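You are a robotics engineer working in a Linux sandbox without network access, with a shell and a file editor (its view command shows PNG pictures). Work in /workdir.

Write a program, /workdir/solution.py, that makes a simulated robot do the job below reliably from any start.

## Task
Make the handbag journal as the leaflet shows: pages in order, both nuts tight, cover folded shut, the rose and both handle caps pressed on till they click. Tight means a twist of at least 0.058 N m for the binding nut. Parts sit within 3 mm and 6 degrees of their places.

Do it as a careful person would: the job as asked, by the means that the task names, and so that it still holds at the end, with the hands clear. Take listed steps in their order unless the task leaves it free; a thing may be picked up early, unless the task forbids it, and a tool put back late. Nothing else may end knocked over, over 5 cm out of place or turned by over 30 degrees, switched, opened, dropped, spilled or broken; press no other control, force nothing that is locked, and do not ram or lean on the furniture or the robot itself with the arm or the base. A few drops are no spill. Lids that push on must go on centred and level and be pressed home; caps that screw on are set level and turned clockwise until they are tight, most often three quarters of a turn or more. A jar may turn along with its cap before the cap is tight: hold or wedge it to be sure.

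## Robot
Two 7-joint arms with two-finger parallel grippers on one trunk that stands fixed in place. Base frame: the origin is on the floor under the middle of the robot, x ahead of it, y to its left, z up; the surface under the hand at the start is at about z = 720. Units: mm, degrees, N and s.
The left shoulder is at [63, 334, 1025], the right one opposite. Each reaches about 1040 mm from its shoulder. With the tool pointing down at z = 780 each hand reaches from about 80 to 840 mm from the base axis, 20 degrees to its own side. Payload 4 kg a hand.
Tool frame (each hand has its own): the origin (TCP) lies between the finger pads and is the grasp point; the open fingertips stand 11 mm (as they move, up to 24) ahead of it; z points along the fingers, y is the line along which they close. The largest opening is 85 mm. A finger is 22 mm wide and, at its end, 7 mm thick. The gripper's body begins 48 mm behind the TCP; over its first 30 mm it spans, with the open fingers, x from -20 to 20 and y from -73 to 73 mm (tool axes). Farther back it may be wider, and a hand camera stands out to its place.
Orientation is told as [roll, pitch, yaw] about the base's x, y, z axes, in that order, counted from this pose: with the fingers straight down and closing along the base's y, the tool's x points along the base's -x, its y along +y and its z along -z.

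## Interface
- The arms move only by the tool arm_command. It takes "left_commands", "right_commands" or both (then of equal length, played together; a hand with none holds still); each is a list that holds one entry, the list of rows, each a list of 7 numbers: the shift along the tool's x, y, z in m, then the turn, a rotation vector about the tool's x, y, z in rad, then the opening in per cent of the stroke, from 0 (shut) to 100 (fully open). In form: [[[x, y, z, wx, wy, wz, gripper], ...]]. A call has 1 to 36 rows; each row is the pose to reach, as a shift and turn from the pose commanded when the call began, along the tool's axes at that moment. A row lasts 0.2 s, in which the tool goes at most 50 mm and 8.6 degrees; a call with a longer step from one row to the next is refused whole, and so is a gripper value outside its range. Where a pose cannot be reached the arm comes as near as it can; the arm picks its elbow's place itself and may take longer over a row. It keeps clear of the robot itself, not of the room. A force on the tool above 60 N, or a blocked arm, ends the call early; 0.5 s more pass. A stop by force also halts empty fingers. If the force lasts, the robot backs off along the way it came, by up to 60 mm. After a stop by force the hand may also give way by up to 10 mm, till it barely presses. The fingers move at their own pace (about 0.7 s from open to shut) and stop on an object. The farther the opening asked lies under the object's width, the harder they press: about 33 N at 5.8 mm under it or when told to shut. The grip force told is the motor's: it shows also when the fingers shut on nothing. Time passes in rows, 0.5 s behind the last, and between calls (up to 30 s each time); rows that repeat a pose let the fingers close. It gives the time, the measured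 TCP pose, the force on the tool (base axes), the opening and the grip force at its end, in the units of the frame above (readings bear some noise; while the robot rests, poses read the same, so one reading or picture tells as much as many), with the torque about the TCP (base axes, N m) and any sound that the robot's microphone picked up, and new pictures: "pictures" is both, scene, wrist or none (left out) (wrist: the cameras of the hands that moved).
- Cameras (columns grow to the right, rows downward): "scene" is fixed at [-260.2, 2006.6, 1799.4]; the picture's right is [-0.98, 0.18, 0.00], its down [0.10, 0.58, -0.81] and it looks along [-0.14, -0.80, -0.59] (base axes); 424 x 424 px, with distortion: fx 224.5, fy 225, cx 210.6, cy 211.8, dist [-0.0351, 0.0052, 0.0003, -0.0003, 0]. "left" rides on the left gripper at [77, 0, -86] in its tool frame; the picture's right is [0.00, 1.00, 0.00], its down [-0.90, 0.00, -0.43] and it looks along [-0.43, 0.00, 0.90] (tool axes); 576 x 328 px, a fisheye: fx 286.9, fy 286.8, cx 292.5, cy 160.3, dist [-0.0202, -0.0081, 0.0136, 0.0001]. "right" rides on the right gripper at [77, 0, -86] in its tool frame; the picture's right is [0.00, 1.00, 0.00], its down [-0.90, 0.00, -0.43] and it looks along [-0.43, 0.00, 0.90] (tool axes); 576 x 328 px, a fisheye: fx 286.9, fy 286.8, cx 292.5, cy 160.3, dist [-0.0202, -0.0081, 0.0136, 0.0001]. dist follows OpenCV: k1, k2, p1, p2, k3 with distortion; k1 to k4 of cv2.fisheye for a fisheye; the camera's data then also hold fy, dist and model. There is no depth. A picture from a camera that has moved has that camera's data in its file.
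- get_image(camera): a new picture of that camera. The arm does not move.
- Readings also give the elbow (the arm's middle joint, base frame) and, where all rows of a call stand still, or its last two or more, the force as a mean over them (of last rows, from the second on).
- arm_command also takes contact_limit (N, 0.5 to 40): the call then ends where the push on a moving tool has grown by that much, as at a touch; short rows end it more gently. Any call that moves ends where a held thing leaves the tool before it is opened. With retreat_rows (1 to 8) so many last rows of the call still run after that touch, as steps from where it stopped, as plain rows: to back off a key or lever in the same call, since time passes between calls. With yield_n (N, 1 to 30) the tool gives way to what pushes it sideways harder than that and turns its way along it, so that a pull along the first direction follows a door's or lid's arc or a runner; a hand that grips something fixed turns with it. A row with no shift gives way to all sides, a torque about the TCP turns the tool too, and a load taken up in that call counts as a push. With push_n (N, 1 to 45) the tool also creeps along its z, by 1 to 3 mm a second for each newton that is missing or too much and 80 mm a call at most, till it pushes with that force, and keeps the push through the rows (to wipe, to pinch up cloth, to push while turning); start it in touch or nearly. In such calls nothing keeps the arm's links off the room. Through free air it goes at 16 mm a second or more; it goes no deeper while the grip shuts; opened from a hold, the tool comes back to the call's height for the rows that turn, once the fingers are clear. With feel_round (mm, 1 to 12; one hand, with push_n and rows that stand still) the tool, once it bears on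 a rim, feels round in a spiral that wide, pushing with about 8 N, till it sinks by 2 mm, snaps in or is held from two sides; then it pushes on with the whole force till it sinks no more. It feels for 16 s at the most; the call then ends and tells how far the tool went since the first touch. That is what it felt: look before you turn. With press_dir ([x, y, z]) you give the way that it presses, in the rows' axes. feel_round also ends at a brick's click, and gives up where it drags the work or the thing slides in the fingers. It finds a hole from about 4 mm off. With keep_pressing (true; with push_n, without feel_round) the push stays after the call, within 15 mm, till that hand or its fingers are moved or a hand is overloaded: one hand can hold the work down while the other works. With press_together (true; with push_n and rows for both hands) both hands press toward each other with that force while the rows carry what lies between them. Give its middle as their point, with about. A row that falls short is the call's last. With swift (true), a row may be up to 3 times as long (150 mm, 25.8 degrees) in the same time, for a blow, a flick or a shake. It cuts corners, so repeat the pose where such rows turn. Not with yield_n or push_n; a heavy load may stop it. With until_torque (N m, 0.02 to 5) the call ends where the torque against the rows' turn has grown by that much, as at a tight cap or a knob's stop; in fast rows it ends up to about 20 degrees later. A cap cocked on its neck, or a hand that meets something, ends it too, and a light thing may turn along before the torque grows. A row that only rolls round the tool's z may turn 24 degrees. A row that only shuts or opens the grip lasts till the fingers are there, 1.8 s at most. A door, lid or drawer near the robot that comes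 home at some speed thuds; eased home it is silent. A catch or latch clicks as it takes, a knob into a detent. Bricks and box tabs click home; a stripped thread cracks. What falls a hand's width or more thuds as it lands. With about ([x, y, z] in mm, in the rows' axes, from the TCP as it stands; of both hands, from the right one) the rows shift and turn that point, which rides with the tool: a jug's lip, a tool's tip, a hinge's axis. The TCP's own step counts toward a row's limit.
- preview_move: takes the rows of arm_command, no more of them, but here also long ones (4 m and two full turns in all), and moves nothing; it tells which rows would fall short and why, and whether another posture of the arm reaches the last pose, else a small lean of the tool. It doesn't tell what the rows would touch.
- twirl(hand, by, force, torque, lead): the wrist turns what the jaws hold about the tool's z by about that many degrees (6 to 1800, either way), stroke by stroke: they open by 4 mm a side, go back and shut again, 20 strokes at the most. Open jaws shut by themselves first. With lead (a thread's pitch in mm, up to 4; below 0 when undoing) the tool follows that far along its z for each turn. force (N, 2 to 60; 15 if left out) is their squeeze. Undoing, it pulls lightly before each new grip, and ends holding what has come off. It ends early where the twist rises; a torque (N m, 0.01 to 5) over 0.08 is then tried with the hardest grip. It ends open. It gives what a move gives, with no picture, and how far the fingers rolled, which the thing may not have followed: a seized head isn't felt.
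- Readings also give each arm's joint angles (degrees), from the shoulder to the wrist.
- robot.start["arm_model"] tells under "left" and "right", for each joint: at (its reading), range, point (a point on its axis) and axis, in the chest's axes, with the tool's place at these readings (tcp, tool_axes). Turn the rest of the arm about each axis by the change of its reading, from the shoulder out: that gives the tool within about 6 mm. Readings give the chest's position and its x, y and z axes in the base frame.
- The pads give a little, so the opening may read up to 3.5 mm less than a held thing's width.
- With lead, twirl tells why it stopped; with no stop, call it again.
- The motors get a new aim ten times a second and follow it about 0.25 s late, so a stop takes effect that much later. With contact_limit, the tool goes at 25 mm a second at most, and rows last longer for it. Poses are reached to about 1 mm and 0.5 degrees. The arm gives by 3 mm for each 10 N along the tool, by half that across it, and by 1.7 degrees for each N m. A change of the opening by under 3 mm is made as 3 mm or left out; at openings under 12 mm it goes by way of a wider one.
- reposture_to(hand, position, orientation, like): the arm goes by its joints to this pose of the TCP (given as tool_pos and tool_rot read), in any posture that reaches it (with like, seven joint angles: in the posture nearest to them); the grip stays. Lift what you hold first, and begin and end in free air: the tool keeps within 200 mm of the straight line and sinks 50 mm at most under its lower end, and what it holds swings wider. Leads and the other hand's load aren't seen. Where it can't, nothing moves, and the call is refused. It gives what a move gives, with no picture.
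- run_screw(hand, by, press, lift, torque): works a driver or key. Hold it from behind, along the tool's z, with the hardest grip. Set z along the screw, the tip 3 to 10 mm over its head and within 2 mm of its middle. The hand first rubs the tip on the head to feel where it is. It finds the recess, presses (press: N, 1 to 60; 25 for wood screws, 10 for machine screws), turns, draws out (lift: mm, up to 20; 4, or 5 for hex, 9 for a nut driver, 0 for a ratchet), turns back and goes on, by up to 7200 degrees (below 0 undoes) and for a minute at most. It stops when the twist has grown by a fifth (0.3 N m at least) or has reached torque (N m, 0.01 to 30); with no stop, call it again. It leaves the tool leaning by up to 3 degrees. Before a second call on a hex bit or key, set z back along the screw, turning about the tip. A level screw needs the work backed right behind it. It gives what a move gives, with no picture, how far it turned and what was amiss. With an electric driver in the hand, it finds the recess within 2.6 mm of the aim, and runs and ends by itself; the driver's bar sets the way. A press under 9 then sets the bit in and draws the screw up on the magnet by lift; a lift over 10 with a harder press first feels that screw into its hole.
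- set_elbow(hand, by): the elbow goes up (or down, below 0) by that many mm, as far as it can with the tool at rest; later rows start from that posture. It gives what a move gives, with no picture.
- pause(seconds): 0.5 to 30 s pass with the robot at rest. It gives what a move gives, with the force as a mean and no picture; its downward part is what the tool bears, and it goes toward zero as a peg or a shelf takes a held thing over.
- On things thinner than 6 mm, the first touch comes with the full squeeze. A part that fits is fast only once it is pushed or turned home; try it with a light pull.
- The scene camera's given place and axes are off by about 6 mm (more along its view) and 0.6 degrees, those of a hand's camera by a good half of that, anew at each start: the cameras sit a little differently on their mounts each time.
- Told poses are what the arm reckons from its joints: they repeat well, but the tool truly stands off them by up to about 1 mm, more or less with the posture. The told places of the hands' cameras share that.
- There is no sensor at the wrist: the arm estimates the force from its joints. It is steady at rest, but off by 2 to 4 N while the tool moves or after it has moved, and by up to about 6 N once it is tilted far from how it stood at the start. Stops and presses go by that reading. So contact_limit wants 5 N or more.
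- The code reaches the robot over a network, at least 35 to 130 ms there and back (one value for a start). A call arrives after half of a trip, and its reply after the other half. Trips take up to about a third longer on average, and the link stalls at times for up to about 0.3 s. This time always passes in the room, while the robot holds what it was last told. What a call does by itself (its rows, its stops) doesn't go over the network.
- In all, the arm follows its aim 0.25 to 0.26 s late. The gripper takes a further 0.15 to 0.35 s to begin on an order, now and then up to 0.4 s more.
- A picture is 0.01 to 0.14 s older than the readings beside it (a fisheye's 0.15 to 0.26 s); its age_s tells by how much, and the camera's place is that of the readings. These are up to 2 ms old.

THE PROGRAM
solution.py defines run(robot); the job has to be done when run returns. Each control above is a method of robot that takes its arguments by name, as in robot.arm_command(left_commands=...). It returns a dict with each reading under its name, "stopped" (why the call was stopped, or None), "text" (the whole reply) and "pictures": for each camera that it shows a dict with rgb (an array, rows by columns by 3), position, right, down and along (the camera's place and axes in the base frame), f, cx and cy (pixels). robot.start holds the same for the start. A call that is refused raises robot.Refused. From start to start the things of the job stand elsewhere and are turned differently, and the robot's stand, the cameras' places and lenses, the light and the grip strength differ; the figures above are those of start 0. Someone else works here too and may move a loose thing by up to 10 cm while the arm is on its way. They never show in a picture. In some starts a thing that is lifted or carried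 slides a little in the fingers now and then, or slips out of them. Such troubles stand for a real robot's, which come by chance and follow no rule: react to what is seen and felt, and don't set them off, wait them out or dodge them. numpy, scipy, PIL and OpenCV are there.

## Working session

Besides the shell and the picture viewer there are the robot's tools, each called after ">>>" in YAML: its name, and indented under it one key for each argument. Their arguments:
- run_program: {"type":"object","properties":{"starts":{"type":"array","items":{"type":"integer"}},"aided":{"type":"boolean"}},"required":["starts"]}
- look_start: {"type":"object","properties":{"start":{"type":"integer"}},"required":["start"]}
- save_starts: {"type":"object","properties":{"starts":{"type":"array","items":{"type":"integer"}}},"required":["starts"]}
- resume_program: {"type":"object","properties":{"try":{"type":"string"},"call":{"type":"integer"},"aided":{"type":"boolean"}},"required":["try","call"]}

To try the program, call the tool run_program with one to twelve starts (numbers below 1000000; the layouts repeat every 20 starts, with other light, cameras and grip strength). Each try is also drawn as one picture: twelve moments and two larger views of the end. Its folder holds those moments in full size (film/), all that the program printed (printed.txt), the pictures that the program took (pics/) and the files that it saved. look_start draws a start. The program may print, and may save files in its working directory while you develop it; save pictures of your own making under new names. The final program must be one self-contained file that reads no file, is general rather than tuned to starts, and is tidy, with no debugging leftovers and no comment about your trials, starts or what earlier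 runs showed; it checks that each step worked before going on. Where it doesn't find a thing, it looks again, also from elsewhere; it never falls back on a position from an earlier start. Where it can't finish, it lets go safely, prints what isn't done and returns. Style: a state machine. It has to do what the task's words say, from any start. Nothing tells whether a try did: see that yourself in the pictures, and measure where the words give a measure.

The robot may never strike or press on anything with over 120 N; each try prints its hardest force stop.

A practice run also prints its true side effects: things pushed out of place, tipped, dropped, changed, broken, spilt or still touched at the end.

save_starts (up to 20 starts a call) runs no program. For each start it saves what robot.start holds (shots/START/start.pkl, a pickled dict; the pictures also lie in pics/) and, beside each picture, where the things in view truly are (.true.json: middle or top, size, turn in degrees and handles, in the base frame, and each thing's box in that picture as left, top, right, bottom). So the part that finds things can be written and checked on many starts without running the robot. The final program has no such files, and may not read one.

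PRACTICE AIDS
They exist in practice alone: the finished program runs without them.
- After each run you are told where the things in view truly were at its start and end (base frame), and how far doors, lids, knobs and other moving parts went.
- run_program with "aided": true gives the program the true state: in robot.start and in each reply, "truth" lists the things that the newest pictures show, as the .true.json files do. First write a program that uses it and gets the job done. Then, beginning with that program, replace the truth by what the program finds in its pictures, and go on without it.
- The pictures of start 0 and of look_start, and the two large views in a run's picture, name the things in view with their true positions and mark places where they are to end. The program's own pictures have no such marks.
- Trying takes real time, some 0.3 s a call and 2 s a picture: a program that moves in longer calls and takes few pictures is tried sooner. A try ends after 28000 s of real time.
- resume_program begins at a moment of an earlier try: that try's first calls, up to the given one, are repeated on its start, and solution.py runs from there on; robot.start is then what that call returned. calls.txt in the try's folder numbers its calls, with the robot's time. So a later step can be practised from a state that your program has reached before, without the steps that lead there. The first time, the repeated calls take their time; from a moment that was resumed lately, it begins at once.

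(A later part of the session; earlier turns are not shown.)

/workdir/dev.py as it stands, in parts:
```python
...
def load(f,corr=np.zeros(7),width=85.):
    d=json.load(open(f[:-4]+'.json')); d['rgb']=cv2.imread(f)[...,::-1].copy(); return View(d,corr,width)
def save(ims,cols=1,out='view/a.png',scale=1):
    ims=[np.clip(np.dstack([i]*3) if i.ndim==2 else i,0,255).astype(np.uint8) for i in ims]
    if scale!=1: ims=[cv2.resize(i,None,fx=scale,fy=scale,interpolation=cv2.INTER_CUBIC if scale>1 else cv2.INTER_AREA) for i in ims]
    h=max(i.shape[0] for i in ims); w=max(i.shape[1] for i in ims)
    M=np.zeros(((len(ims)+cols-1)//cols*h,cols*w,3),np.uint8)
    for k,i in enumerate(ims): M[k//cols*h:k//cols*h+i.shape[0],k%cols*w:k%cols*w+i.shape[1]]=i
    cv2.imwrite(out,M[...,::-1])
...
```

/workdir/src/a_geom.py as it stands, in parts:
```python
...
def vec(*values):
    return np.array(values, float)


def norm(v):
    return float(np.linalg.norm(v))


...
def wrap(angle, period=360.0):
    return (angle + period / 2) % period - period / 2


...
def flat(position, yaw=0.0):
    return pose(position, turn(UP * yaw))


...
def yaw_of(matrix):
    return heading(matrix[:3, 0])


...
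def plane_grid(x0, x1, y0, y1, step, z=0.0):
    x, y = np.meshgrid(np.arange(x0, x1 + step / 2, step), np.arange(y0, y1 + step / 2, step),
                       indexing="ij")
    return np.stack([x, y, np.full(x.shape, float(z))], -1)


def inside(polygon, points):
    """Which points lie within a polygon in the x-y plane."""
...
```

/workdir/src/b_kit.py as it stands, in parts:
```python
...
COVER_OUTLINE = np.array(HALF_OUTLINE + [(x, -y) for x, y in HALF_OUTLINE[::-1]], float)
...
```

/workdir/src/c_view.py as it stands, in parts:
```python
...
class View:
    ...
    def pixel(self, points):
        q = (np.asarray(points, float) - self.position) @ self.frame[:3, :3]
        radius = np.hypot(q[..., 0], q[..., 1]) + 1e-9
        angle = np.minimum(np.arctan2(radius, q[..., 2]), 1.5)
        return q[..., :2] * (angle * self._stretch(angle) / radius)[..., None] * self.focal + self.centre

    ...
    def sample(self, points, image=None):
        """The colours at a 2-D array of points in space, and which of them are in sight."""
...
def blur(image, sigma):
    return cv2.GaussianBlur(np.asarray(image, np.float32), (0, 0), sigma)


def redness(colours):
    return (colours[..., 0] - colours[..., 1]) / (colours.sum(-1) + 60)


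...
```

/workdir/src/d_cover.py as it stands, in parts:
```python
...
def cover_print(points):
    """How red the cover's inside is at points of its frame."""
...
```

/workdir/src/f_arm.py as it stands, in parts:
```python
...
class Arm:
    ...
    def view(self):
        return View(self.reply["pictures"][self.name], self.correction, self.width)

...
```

```bash
cd /workdir; cat tab.py; python3 tab.py | head -80; ls runs; nproc; free -g
```

```text
import json,pickle
for s in range(20):
    T={}
    for c in ['scene','right','left']:
        for t in json.load(open(f'shots/{s}/pics/000_{c}.true.json'))['things']:
            t.pop('box',None)
            T[(t['name'],tuple(t['centre']))]=t
    d=pickle.load(open(f'shots/{s}/start.pkl','rb'))
    print('==',s,d['left_tool_pos'],d['right_tool_pos'],d['chest position'])
    for k in sorted(T):
        t=T[k]
        if t['name'] in('board page',):
            print('  pg',t['centre'],t['yaw'],end=';')
            continue
        print('  ',t['name'],[int(x) for x in t['centre']],t.get('yaw'),t.get('tilt'),t.get('foot_top_z'),{a:b for a,b in t.items() if a not in('name','centre','yaw','tilt','foot_top_z','size','moves')} or '')
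== 0 [461.4, 425.0, 1068.3] [452.3, -83.4, 1050.3] [-0.0, 0.1, 1024.8]
   bead handle [603, -210, 735] -134.0 5 [724.0, 747.0] 
   binding nut [355, 300, 730] 81.0 0 [726.0, 734.0] 
   binding nut [587, 418, 730] 59.0 0 [726.0, 734.0] 
  pg [423.0, 239.0, 735.0] -88.0;  pg [427.0, 147.0, 735.0] -88.0;  pg [430.0, 55.0, 735.0] -88.0;  pg [434.0, -38.0, 735.0] -88.0;  pg [438.0, -130.0, 735.0] -88.0;   handle cap [382, -252, 732] 133.0 0 [726.0, 738.0] 
   handle cap [439, -237, 732] 16.0 0 [726.0, 738.0] 
   handle rest [588, -255, 730] -88.0 0 [726.0, 734.0] 
   journal cover [594, 155, 753] 91.0 0 [734.0, 771.0] 
   journal cover front panel [597, 32, 735] None None None {'handles': [[615.0, -12.0, 735.0]], 'axis': [-1.0, -0.03, 0.0], 'pivot': [596.0, 78.0, 735.0], 'now': -0.0, 'shut_open': [90.0, 0.0]}
   page rest [431, 51, 730] -88.0 0 [726.0, 734.0] 
   project board [525, 58, 723] -88.0 0 [720.0, 726.0] 
   rose button [547, 356, 732] 138.0 0 [726.0, 737.0] 
== 1 [384.7, 579.0, 1021.8] [376.0, 2.3, 1039.1] [0.0, -0.1, 1024.8]
   bead handle [580, -165, 733] -59.0 4 [720.0, 746.0] 
   binding nut [525, 475, 730] 47.0 0 [726.0, 734.0] 
   binding nut [658, 515, 730] 75.0 0 [726.0, 734.0] 
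  pg [436.0, 9.0, 735.0] -90.0;  pg [437.0, 102.0, 735.0] -90.0;  pg [437.0, 194.0, 735.0] -90.0;  pg [438.0, 287.0, 735.0] -90.0;  pg [438.0, 379.0, 735.0] -90.0;   handle cap [407, -104, 732] 50.0 0 [726.0, 738.0] 
   handle cap [527, 15, 732] 103.0 0 [726.0, 738.0] 
   handle rest [581, -123, 730] -90.0 0 [726.0, 734.0] 
   journal cover [593, 351, 749] 80.0 4 [726.0, 772.0] 
   journal cover flap [612, 454, 727] None None None {'handles': [[615.0, 475.0, 727.0]], 'axis': [0.99, -0.17, 0.01], 'pivot': [607.0, 427.0, 727.0], 'now': 1.3, 'shut_open': [90.0, 0.0]}
   page rest [437, 190, 730] -90.0 0 [726.0, 734.0] 
   project board [532, 194, 723] -90.0 0 [720.0, 726.0] 
   rose button [379, 491, 732] 118.0 0 [726.0, 737.0] 
== 2 [418.4, 189.6, 1071.0] [518.8, -161.8, 1017.5] [0.1, 0.2, 1024.8]
   bead handle [539, -269, 736] 162.0 7 [721.0, 751.0] 
   binding nut [366, 249, 730] -30.0 0 [726.0, 734.0] 
   binding nut [521, 249, 730] -84.0 0 [726.0, 734.0] 
  pg [379.0, 99.0, 735.0] -90.0;  pg [380.0, -86.0, 735.0] -90.0;  pg [380.0, 6.0, 735.0] -90.0;  pg [381.0, -179.0, 735.0] -90.0;  pg [382.0, -271.0, 735.0] -90.0;   handle cap [336, -423, 732] -16.0 0 [726.0, 738.0] 
   handle cap [406, -326, 732] 78.0 0 [726.0, 738.0] 
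   journal cover [544, 44, 751] 97.0 4 [729.0, 774.0] 
   journal cover front panel [558, -79, 740] None None None {'handles': [[580.0, -122.0, 742.0]], 'axis': [-0.99, -0.11, 0.01], 'pivot': [553.0, -34.0, 738.0], 'now': -0.3, 'shut_open': [90.0, 0.0]}
   journal cover spine [552, -21, 737] None None None {'axis': [-0.99, -0.11, 0.01], 'pivot': [550.0, -8.0, 737.0], 'now': -0.8, 'shut_open': [90.0, 0.0]}
   pressing block [545, -90, 730] -90.0 0 [726.0, 734.0] 
   project board [475, -86, 723] -90.0 0 [720.0, 726.0] 
   rose button [417, 216, 732] 17.0 0 [726.0, 737.0] 
== 3 [481.5, 401.8, 1068.7] [454.3, -72.4, 1072.9] [0.0, -0.0, 1024.7]
   bead handle [546, -192, 734] 120.0 6 [718.0, 750.0] 
   binding nut [351, 355, 730] -61.0 0 [726.0, 734.0] 
   binding nut [565, 413, 730] -40.0 0 [726.0, 734.0] 
  pg [336.0, -67.0, 735.0] -90.0;  pg [337.0, 25.0, 735.0] -90.0;  pg [337.0, 118.0, 735.0] -90.0;  pg [337.0, 210.0, 735.0] -90.0;  pg [338.0, 303.0, 735.0] -90.0;   handle cap [289, -219, 732] -174.0 0 [726.0, 738.0] 
   handle cap [344, -192, 732] -135.0 0 [726.0, 738.0] 
   handle rest [481, -199, 730] -90.0 0 [726.0, 734.0] 
   journal cover [494, 73, 753] 93.0 0 [734.0, 771.0] 
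   journal cover front panel [500, -50, 734] None None None {'handles': [[520.0, -94.0, 734.0]], 'axis': [-1.0, -0.05, 0.0], 'pivot': [498.0, -4.0, 735.0], 'now': -0.1, 'shut_open': [90.0, 0.0]}
   journal cover spine [497, 9, 735] None None None {'axis': [-1.0, -0.05, 0.0], 'pivot': [497.0, 22.0, 735.0], 'now': -0.0, 'shut_open': [90.0, 0.0]}
   pressing block [502, 113, 730] -90.0 0 [726.0, 734.0] 
   rose button [396, 466, 732] 75.0 0 [726.0, 737.0] 
== 4 [512.4, 342.8, 1053.2] [457.3, -48.1, 987.3] [-0.1, 0.0, 1024.9]
   bead handle [561, -229, 736] -151.0 4 [724.0, 748.0] 
   binding nut [425, 364, 730] 59.0 0 [726.0, 734.0] 
   binding nut [577, 252, 730] 157.0 0 [726.0, 734.0] 
  pg [387.0, -102.0, 735.0] -91.0;  pg [388.0, -10.0, 735.0] -91.0;  pg [389.0, 83.0, 735.0] -91.0;  pg [390.0, 175.0, 735.0] -91.0;  pg [392.0, 268.0, 735.0] -91.0;   handle cap [372, -302, 732] 54.0 0 [726.0, 738.0] 
   handle cap [415, -282, 732] 89.0 0 [726.0, 738.0] 
   journal cover [554, 60, 753] -91.0 0 [734.0, 771.0] 
   journal cover flap [552, -47, 735] None None None {'handles': [[552.0, -68.0, 735.0]], 'axis': [-1.0, 0.01, 0.0], 'pivot': [553.0, -19.0, 735.0], 'now': -0.0, 'shut_open': [90.0, 0.0]}
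   journal cover top strip [553, -5, 735] None None None {'axis': [-1.0, 0.01, 0.0], 'pivot': [553.0, 9.0, 735.0], 'now': -0.0, 'shut_open': [90.0, 0.0]}
   page rest [389, 79, 730] -91.0 0 [726.0, 734.0] 
   project board [484, 82, 723] -91.0 0 [720.0, 726.0] 
   rose button [387, 410, 732] 40.0 0 [726.0, 737.0] 
== 5 [486.2, 243.9, 1048.8] [534.5, -100.3, 1009.7] [0.1, 0.1, 1024.6]
   bead handle [584, -284, 732] -47.0 4 [719.0, 746.0] 
   binding nut [450, 314, 730] -73.0 0 [726.0, 734.0] 
   binding nut [602, 394, 730] 108.0 0 [726.0, 734.0] 
  pg [430.0, -105.0, 735.0] -90.0;  pg [430.0, -13.0, 735.0] -90.0;  pg [430.0, 80.0, 735.0] -90.0;  pg [430.0, 172.0, 735.0] -90.0;  pg [430.0, 265.0, 735.0] -90.0;   handle cap [369, -259, 732] 87.0 0 [726.0, 738.0] 
   handle cap [569, -145, 732] -36.0 0 [726.0, 738.0] 
   handle rest [575, -236, 730] -90.0 0 [726.0, 734.0] 
   journal cover [595, 59, 753] -90.0 0 [734.0, 771.0] 
   journal cover flap [595, -48, 735] None None None {'handles': [[595.0, -69.0, 735.0]], 'axis': [-1.0, 0.0, 0.0], 'pivot': [595.0, -20.0, 735.0], 'now': -0.0, 'shut_open': [90.0, 0.0]}
   journal cover top strip [595, -6, 735] None None None {'axis': [-1.0, 0.0, 0.0], 'pivot': [595.0, 8.0, 735.0], 'now': -0.0, 'shut_open': [90.0, 0.0]}
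   pressing block [595, 76, 730] -90.0 0 [726.0, 734.0] 
   rose button [535, 270, 732] -22.0 0 [726.0, 737.0] 
== 6 [533.0, 427.3, 968.1] [450.9, -89.2, 1054.1] [-0.1, -0.1, 1024.7]
   bead handle [492, -233, 738] -90.0 0 [732.0, 745.0] 
   binding nut [339, 335, 730] 73.0 0 [726.0, 734.0] 
   binding nut [590, 316, 730] -96.0 0 [726.0, 734.0] 
  pg [347.0, -115.0, 735.0] -90.0;  pg [347.0, -22.0, 735.0] -90.0;  pg [347.0, 70.0, 735.0] -90.0;  pg [347.0, 163.0, 735.0] -90.0;  pg [347.0, 255.0, 735.0] -90.0;   handle cap [263, -363, 726] -38.0 0 [720.0, 732.0] 
   handle cap [294, -292, 732] 83.0 0 [726.0, 738.0] 
   handle rest [492, -246, 730] -90.0 0 [726.0, 734.0] 
   journal cover [512, 49, 753] -90.0 0 [734.0, 771.0] 
002_start0
003_start0
003_start20
003_start3
003_start4
003_start6
004_start6
005_start6
006_start6
007_start6
008_start6
009_start6
010_start6
011_start6
012_start6
013_start6
014_start6
015_start6
016_start6
017_start6
018_start0
018_start1
018_start10
018_start11
018_start13
018_start15
018_start16
018_start18
2
               total        used        free      shared  buff/cache   available
Mem:               3           0           3           0           0           3
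Swap:              0           0           0Traceback (most recent call last):
  File "/workdir/tab.py", line 15, in <module>
    print('  ',t['name'],[int(x) for x in t['centre']],t.get('yaw'),t.get('tilt'),t.get('foot_top_z'),{a:b for a,b in t.items() if a not in('name','centre','yaw','tilt','foot_top_z','size','moves')} or '')
    ~~~~~^^^^^^^^^^^^^^^^^^^^^^^^^^^^^^^^^^^^^^^^^^^^^^^^^^^^^^^^^^^^^^^^^^^^^^^^^^^^^^^^^^^^^^^^^^^^^^^^^^^^^^^^^^^^^^^^^^^^^^^^^^^^^^^^^^^^^^^^^^^^^^^^^^^^^^^^^^^^^^^^^^^^^^^^^^^^^^^^^^^^^^^^^^^^^^^^^^^^
BrokenPipeError: [Errno 32] Broken pipe
```

```bash
cd /workdir; cat mont.py; python3 - <<'E'
import json,glob
for s in (1,10,11,13,15,16,18):
    d=json.load(open(f'runs/018_start{s}/data.json'))
    fs=sorted(f for f in glob.glob(f'runs/018_start{s}/pics/*.png') if not f.split('/')[-1].startswith('000'))
    print(s,len(fs),len(d['tags']),[ (f.split('/')[-1][:3],t[1][:4]) for f,t in zip(fs,d['tags'])])
    for t in d['truth']:
        if any(k in t['name'] for k in('nut','cap','rose','bead','block')) or t['name']=='journal cover': print('    ',t['name'],t['centre'],t.get('yaw'),t.get('tilt'),t.get('foot_top_z'))
E
```

```text
import sys, cv2, numpy as np
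def mont(files, cols, scale, out):
    ims=[]
    for f in files:
        im=cv2.imread(f)
        im=cv2.resize(im,None,fx=scale,fy=scale,interpolation=cv2.INTER_CUBIC if scale>1 else cv2.INTER_AREA)
        cv2.putText(im,f[-32:],(4,14),0,0.45,(0,0,255),1)
        ims.append(im)
    h=max(i.shape[0] for i in ims); w=max(i.shape[1] for i in ims)
    rows=(len(ims)+cols-1)//cols
    M=np.zeros((rows*h,cols*w,3),np.uint8)
    for k,i in enumerate(ims):
        M[k//cols*h:k//cols*h+i.shape[0],k%cols*w:k%cols*w+i.shape[1]]=i
    cv2.imwrite(out,M)
if __name__=='__main__':
    mont(sys.argv[4:],int(sys.argv[2]),float(sys.argv[3]),sys.argv[1])
1 23 23 [('006', 'high'), ('007', 'high'), ('009', 'high'), ('012', 'cove'), ('013', 'page'), ('015', 'page'), ('016', 'page'), ('017', 'swee'), ('019', 'swee'), ('021', 'bind'), ('024', 'bind'), ('027', 'bind'), ('029', 'bind'), ('032', 'rose'), ('034', 'rose'), ('035', 'swee'), ('037', 'swee'), ('039', 'hand'), ('042', 'hand'), ('045', 'hand'), ('047', 'hand'), ('049', 'hand'), ('050', 'hand')]
     journal cover [593.0, 351.0, 749.0] 80.0 4 [726.0, 772.0]
     bead handle [580.0, -165.0, 733.0] -59.0 4 [720.0, 746.0]
     binding nut [525.0, 475.0, 730.0] 47.0 0 [726.0, 734.0]
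     binding nut [658.0, 515.0, 730.0] 75.0 0 [726.0, 734.0]
     rose button [379.0, 491.0, 732.0] 118.0 0 [726.0, 737.0]
     handle cap [527.0, 15.0, 732.0] 103.0 0 [726.0, 738.0]
     handle cap [407.0, -104.0, 732.0] 50.0 0 [726.0, 738.0]
     pressing block [602.0, 189.0, 730.0] -90.0 0 [726.0, 734.0]
10 21 21 [('006', 'high'), ('007', 'high'), ('009', 'high'), ('010', 'cove'), ('012', 'page'), ('014', 'page'), ('015', 'page'), ('016', 'swee'), ('018', 'swee'), ('020', 'bind'), ('023', 'bind'), ('025', 'rose'), ('028', 'rose'), ('031', 'swee'), ('033', 'swee'), ('035', 'hand'), ('038', 'hand'), ('040', 'hand'), ('043', 'hand'), ('044', 'hand'), ('046', 'hand')]
     journal cover [517.0, 242.0, 751.0] -88.0 5 [726.0, 776.0]
     bead handle [513.0, -268.0, 735.0] 117.0 4 [723.0, 747.0]
     binding nut [337.0, 349.0, 730.0] -21.0 0 [726.0, 734.0]
     rose button [347.0, 306.0, 732.0] -14.0 0 [726.0, 737.0]
     handle cap [272.0, -325.0, 732.0] 144.0 0 [726.0, 738.0]
     handle cap [315.0, -259.0, 732.0] 119.0 0 [726.0, 738.0]
     pressing block [499.0, -11.0, 730.0] -90.0 0 [726.0, 734.0]
11 26 26 [('004', 'high'), ('005', 'high'), ('007', 'high'), ('008', 'cove'), ('009', 'page'), ('011', 'page'), ('012', 'page'), ('013', 'swee'), ('015', 'swee'), ('017', 'bind'), ('020', 'bind'), ('023', 'bind'), ('025', 'bind'), ('028', 'rose'), ('030', 'rose'), ('033', 'swee'), ('035', 'swee'), ('037', 'hand'), ('040', 'hand'), ('042', 'hand'), ('045', 'hand'), ('048', 'tipp'), ('051', 'tipp'), ('053', 'tipp'), ('057', 'hand'), ('058', 'hand')]
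     journal cover [552.0, 64.0, 749.0] 71.0 4 [726.0, 772.0]
     bead handle [545.0, -259.0, 736.0] 145.0 4 [724.0, 748.0]
     binding nut [478.0, 222.0, 730.0] 143.0 0 [726.0, 734.0]
     binding nut [592.0, 230.0, 730.0] -149.0 0 [726.0, 734.0]
     rose button [377.0, 251.0, 732.0] 136.0 0 [726.0, 737.0]
     handle cap [357.0, -437.0, 732.0] -165.0 0 [726.0, 738.0]
     handle cap [314.0, -392.0, 726.0] -94.0 87 [718.0, 735.0]
     pressing block [551.0, -104.0, 730.0] -88.0 0 [726.0, 734.0]
13 23 23 [('006', 'high'), ('007', 'high'), ('009', 'high'), ('010', 'cove'), ('011', 'page'), ('013', 'page'), ('014', 'page'), ('015', 'swee'), ('017', 'swee'), ('019', 'bind'), ('022', 'bind'), ('025', 'bind'), ('027', 'bind'), ('030', 'rose'), ('032', 'rose'), ('035', 'swee'), ('037', 'swee'), ('039', 'hand'), ('042', 'hand'), ('044', 'hand'), ('047', 'hand'), ('048', 'hand'), ('050', 'hand')]
     journal cover [501.0, 95.0, 753.0] -88.0 0 [734.0, 771.0]
     bead handle [513.0, -286.0, 733.0] 55.0 6 [718.0, 749.0]
     binding nut [282.0, 381.0, 730.0] -58.0 0 [726.0, 734.0]
     binding nut [505.0, 471.0, 730.0] 74.0 0 [726.0, 734.0]
     rose button [312.0, 462.0, 732.0] -98.0 0 [726.0, 737.0]
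     handle cap [289.0, -234.0, 732.0] 86.0 0 [726.0, 738.0]
     handle cap [320.0, -278.0, 732.0] 34.0 0 [726.0, 738.0]
     pressing block [500.0, 111.0, 730.0] -88.0 0 [726.0, 734.0]
15 23 23 [('004', 'high'), ('005', 'high'), ('007', 'high'), ('008', 'cove'), ('010', 'page'), ('012', 'page'), ('013', 'page'), ('014', 'swee'), ('016', 'swee'), ('018', 'bind'), ('021', 'bind'), ('024', 'bind'), ('026', 'bind'), ('029', 'rose'), ('031', 'rose'), ('034', 'swee'), ('036', 'swee'), ('038', 'hand'), ('041', 'hand'), ('043', 'hand'), ('046', 'hand'), ('047', 'hand'), ('049', 'hand')]
     journal cover [510.0, 227.0, 746.0] 85.0 1 [726.0, 765.0]
     bead handle [564.0, -372.0, 729.0] -155.0 3 [718.0, 740.0]
     binding nut [356.0, 368.0, 730.0] 58.0 0 [726.0, 734.0]
     rose button [359.0, 297.0, 732.0] -90.0 0 [726.0, 737.0]
     handle cap [411.0, -419.0, 726.0] 102.0 0 [720.0, 732.0]
     handle cap [296.0, -322.0, 732.0] -172.0 0 [726.0, 738.0]
     pressing block [493.0, -5.0, 730.0] -90.0 0 [726.0, 734.0]
     binding nut [522.0, 342.0, 730.0] -29.0 0 [726.0, 734.0]
16 23 20 [('006', 'high'), ('009', 'high'), ('010', 'page'), ('011', 'page'), ('013', 'swee'), ('014', 'swee'), ('016', 'bind'), ('017', 'bind'), ('018', 'bind'), ('021', 'bind'), ('023', 'rose'), ('026', 'rose'), ('028', 'swee'), ('031', 'swee'), ('034', 'hand'), ('036', 'hand'), ('038', 'hand'), ('040', 'hand'), ('043', 'hand'), ('046', 'hand')]
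     journal cover [601.0, 44.0, 753.0] -88.0 0 [734.0, 771.0]
     bead handle [672.0, -263.0, 733.0] 130.0 8 [718.0, 748.0]
     binding nut [350.0, 351.0, 727.0] 85.0 41 [719.0, 736.0]
     binding nut [591.0, 284.0, 730.0] -130.0 0 [726.0, 734.0]
     rose button [414.0, 415.0, 732.0] -163.0 0 [726.0, 737.0]
     handle cap [516.0, -88.0, 732.0] -79.0 0 [726.0, 738.0]
     handle cap [384.0, -270.0, 732.0] 47.0 0 [726.0, 738.0]
     pressing block [601.0, 61.0, 730.0] -88.0 0 [726.0, 734.0]
18 26 26 [('006', 'high'), ('007', 'high'), ('009', 'high'), ('010', 'cove'), ('012', 'page'), ('014', 'page'), ('015', 'page'), ('016', 'swee'), ('018', 'swee'), ('020', 'bind'), ('023', 'bind'), ('026', 'bind'), ('028', 'bind'), ('031', 'rose'), ('033', 'rose'), ('036', 'swee'), ('038', 'swee'), ('040', 'hand'), ('043', 'hand'), ('045', 'hand'), ('048', 'hand'), ('051', 'tipp'), ('054', 'tipp'), ('056', 'tipp'), ('060', 'hand'), ('061', 'hand')]
     journal cover [635.0, 137.0, 753.0] 108.0 0 [734.0, 771.0]
     bead handle [667.0, -220.0, 735.0] 136.0 4 [723.0, 747.0]
     binding nut [611.0, 369.0, 730.0] 34.0 0 [726.0, 734.0]
     binding nut [695.0, 314.0, 730.0] -58.0 0 [726.0, 734.0]
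     rose button [515.0, 373.0, 732.0] -138.0 0 [726.0, 737.0]
     handle cap [540.0, -217.0, 732.0] 176.0 0 [726.0, 738.0]
     handle cap [513.0, -370.0, 726.0] -175.0 87 [718.0, 735.0]
     pressing block [645.0, 26.0, 730.0] -90.0 0 [726.0, 734.0]
     handle cap [526.0, -424.0, 726.0] -175.0 89 [717.0, 735.0]
```

```bash
cd /workdir; python3 mont.py view/a.png 3 1 $(for s in 1 10 11 15 ; do ls runs/018_start$s/pics/*left.png | grep -v 000_ | head -3; done)
```

```text
(no output)
```

View /workdir/view/a.png

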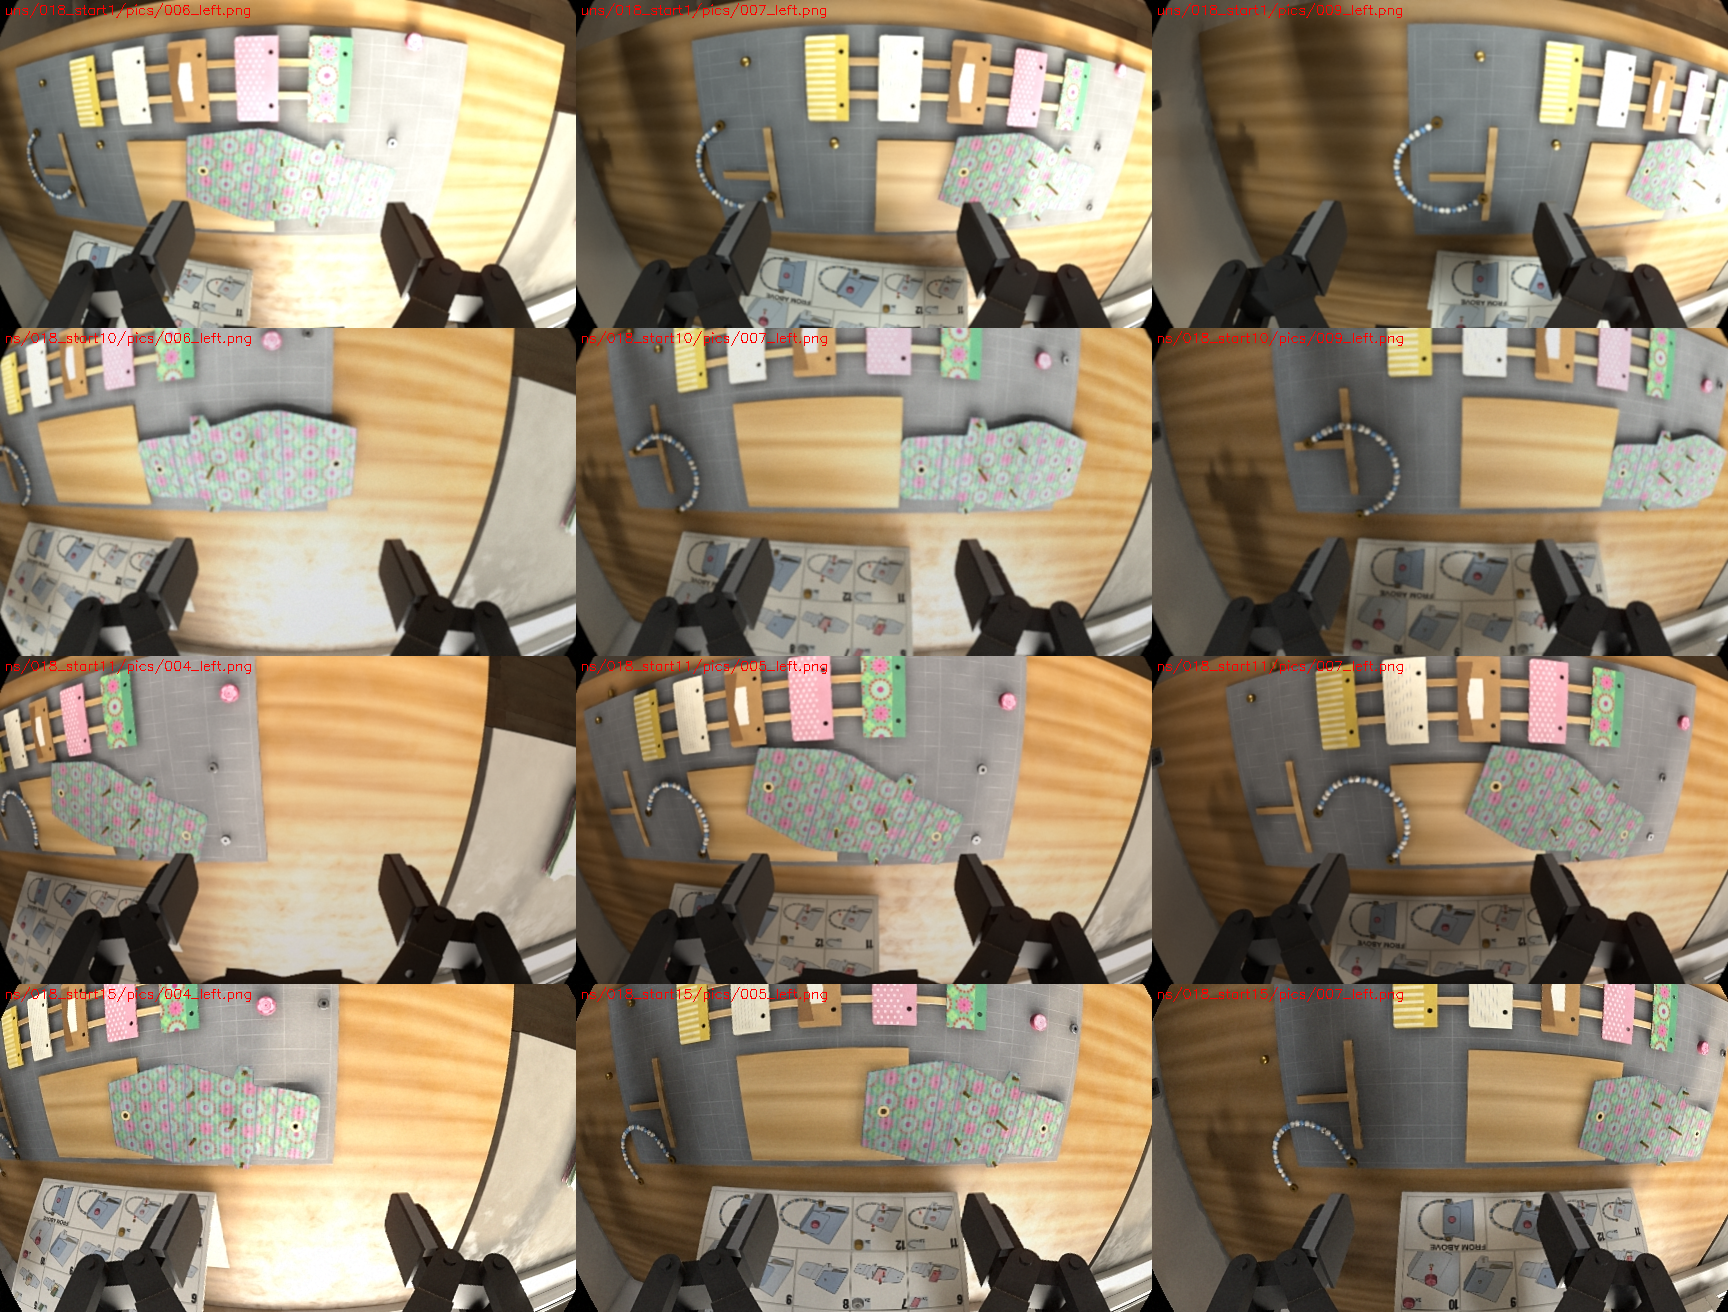

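```bash
cd /workdir; cat > data.py <<'E'
from dev import *
def dataset(s):
    d=json.load(open(f'runs/018_start{s}/data.json'))
    fs=sorted(f for f in glob.glob(f'runs/018_start{s}/pics/*.png') if not f.split('/')[-1].startswith('000'))
    return fs,d['truth']
STARTS=(1,10,11,13,15,16,18)
E
python3 - <<'E'
from data import *
for name,out in (('binding nut','a'),('handle cap','b'),('rose button','c')):
    ims=[]
    for s in STARTS:
        fs,T=dataset(s)
        for t in T:
            if t['name']!=name: continue
            c=vec(*t['centre'])
            for f in fs:
                v=load(f); d=norm(v.position-c)
                if d<175:
                    px=v.pixel(c)
                    if 30<px[0]<546 and 20<px[1]<300:
                        half=(22 if name=='rose button' else 14)*287/d
                        im=cv2.getRectSubPix(v.rgb,(int(2*half),int(2*half)),tuple(px))
                        im=cv2.resize(im,(150,150),interpolation=cv2.INTER_CUBIC).clip(0,255).astype(np.uint8).copy()
                        cv2.putText(im,f'{s} {f[-13:-4].strip("/")[:3]} {d:.0f}',(2,10),0,.4,(255,0,0),1)
                        ims.append(im)
    save(ims,11,f'view/{out}.png')
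    print(name,len(ims))
E
```

```text
binding nut 31
handle cap 45
rose button 19
```

View /workdir/view/a.png

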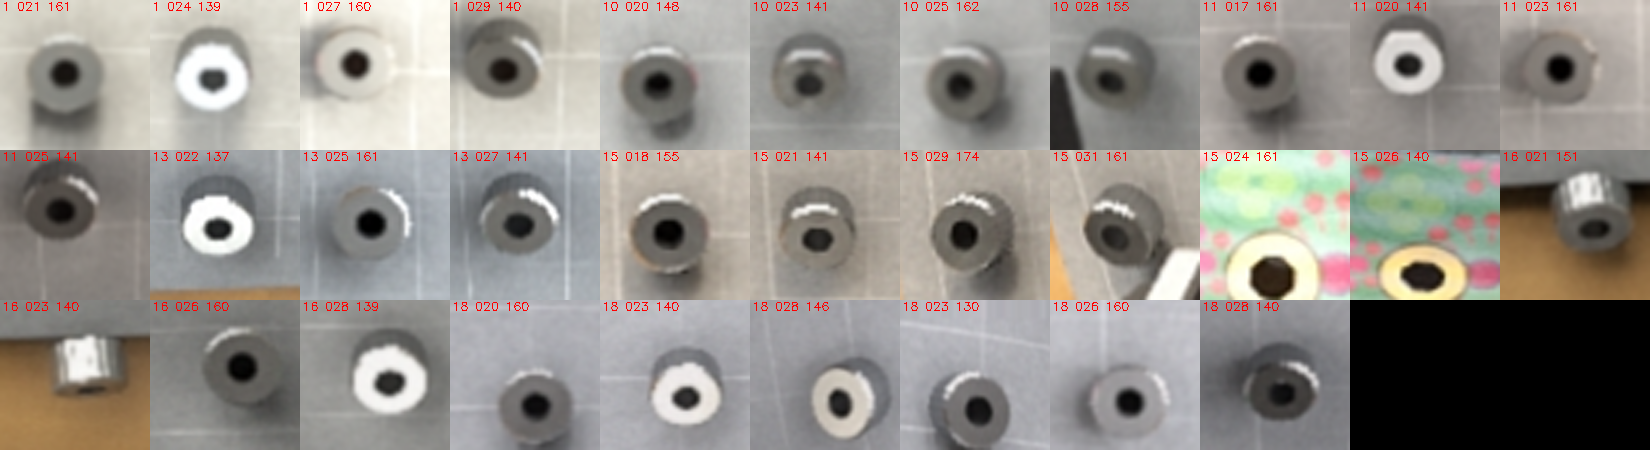

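View /workdir/view/b.png

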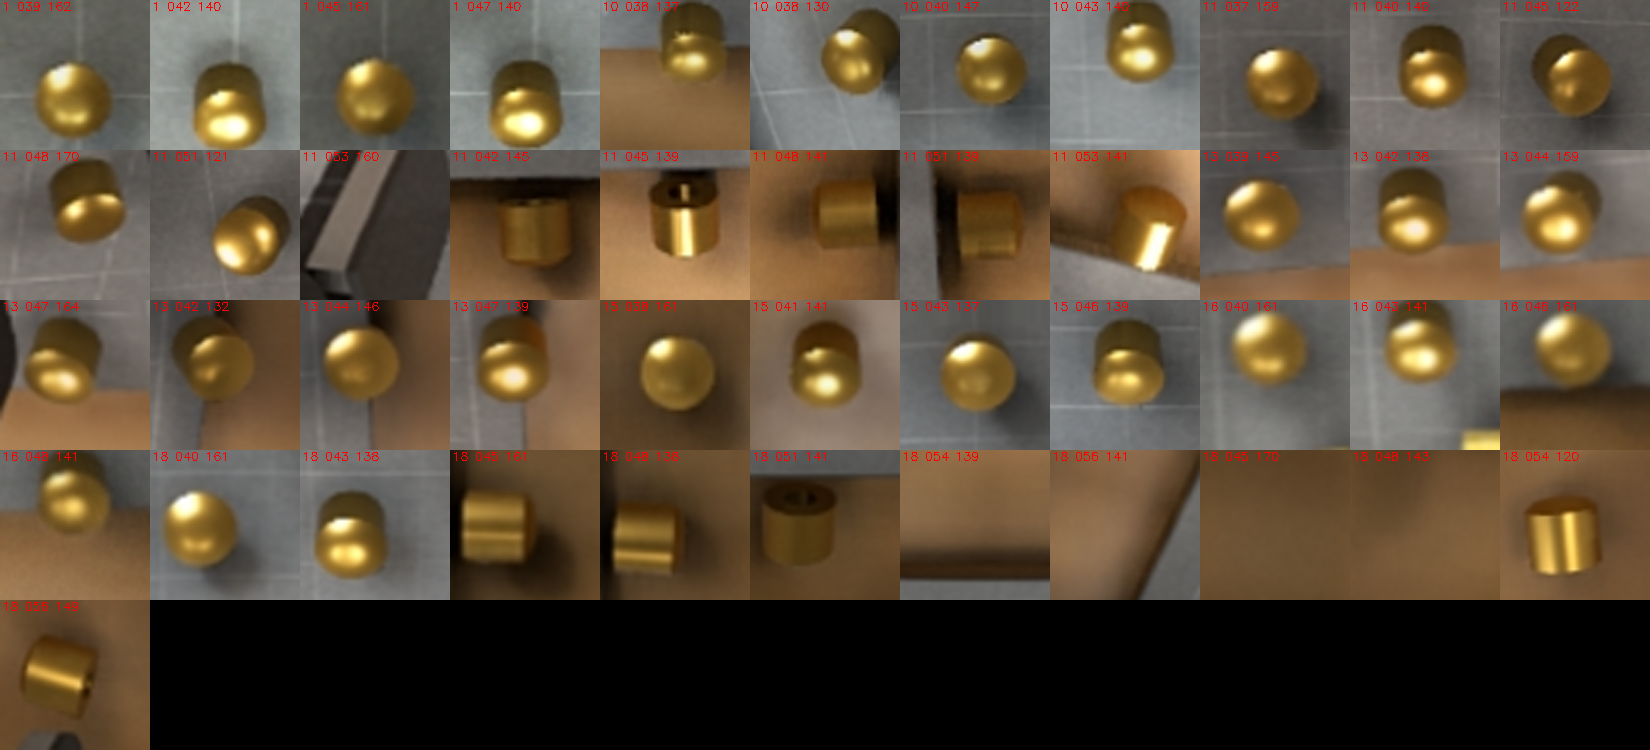

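View /workdir/view/c.png

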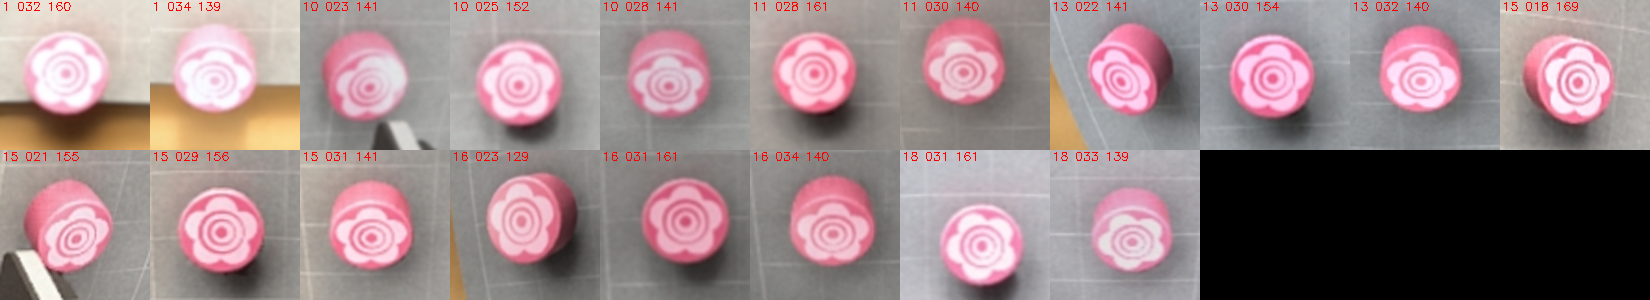

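```bash
cd /workdir
cat > t2.py <<'E'
from data import *
def match_turned(image, template, turns):
    size=template.shape[0]; middle=(size-1)/2
    scores=[]
    for angle in turns:
        turned=cv2.warpAffine(template,cv2.getRotationMatrix2D((middle,middle),angle,1),(size,size))
        scores.append(cv2.filter2D(image,-1,turned,borderType=cv2.BORDER_CONSTANT))
    return np.array(scores)
def contrast(image,seen,fine,broad,floor):
    w=seen.astype(np.float32)
    detail=(blur(image,fine)-blur(image*w,broad)/(blur(w,broad)+1e-3))*w
    return detail/np.sqrt(blur(detail**2,2*broad)+floor**2)
G=plane_grid(-190,190,-190,190,2)
fine=plane_grid(-190,190,-190,190,.5)
tp=blur(cover_print(fine),3)[::4,::4]; m=inside(COVER_OUTLINE,G)
tp=contrast(tp,m,.5,5,.01)/m.sum()
def spot_cover(view):
    grid=plane_grid(250,800,-350,600,2,733)
    col,seen=view.sample(grid)
    im=contrast(redness(col),seen,.6,5,.008)
    turns=np.arange(0,360,2.)
    s=match_turned(im,tp.astype(np.float32),turns)
    k,i,j=np.unravel_index(s.argmax(),s.shape)
    best=s.max()
    s[:,max(0,i-6):i+7,max(0,j-6):j+7][abs(wrap(turns-turns[k]))<8]=0
    return flat(grid[i,j],turns[k]),best,s.max()
for s in range(20):
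    T=[t for c in('scene','left','right') for t in json.load(open(f'shots/{s}/pics/000_{c}.true.json'))['things'] if t['name']=='journal cover'][0]
    out=''
    for h in('left','right'):
        t0=time.time()
        c,a,b=spot_cover(load(f'shots/{s}/pics/000_{h}.png'))
        out+=f' | {(c[:2,3]-T["centre"][:2]).round()} {wrap(yaw_of(c)-T["yaw"]-180):.0f} {a:.2f} {b:.2f}'
    print(s,T['tilt'],out,round(time.time()-t0,1))
E
python3 t2.py
```

```text
0 0  | [-4. -5.] 1 0.89 0.58 | [ 0. -3.] 1 0.77 0.55 1.1
1 4  | [-9. -3.] 2 0.49 0.35 | [ -15. -125.] -178 0.24 0.24 1.1
2 4  | [  4. -12.] 1 0.68 0.46 | [-4. -2.] 1 0.73 0.58 1.2
3 0  | [ 0. -5.] 1 0.83 0.54 | [ 2. -5.] 1 0.88 0.53 1.2
4 0  | [-4. -6.] 1 0.86 0.58 | [0. 4.] 1 0.84 0.56 1.2
5 0  | [ 1. -1.] 0 0.95 0.62 | [-5. -1.] 0 0.89 0.59 1.2
6 0  | [ 0. -1.] 0 0.93 0.61 | [-2. -7.] 0 0.94 0.60 1.2
7 0  | [1. 0.] 1 0.91 0.59 | [ 3. -2.] -1 0.93 0.60 1.1
8 0  | [ 0. -3.] 1 0.92 0.60 | [-2. -3.] 1 0.92 0.59 1.2
9 0  | [ 0. -4.] 0 0.84 0.56 | [ 4. -4.] 0 0.94 0.60 1.1
10 5  | [1. 0.] 0 0.78 0.52 | [-3. -8.] -2 0.59 0.43 1.1
11 4  | [-4.  0.] 1 0.88 0.56 | [-2.  2.] 1 0.62 0.52 1.2
12 0  | [ 1. -1.] 0 0.93 0.61 | [ 5. -3.] 0 0.94 0.60 1.1
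13 0  | [-5.  3.] 0 0.83 0.56 | [-5. -1.] 0 0.88 0.56 1.2
14 0  | [-8.  0.] 1 0.86 0.56 | [0. 4.] 1 0.70 0.45 1.2
15 1  | [2. 3.] -1 0.79 0.51 | [4. 1.] -1 0.71 0.51 1.1
16 0  | [-1.  4.] 0 0.85 0.54 | [-5. -2.] 0 0.86 0.55 1.2
17 0  | [-9.  2.] 0 0.87 0.59 | [-3. -6.] 0 0.83 0.54 1.2
18 0  | [3. 5.] 0 0.78 0.53 | [1. 3.] 0 0.74 0.46 1.2
19 0  | [-6. -1.] 1 0.89 0.60 | [ 0. -3.] 1 0.91 0.61 1.2
```

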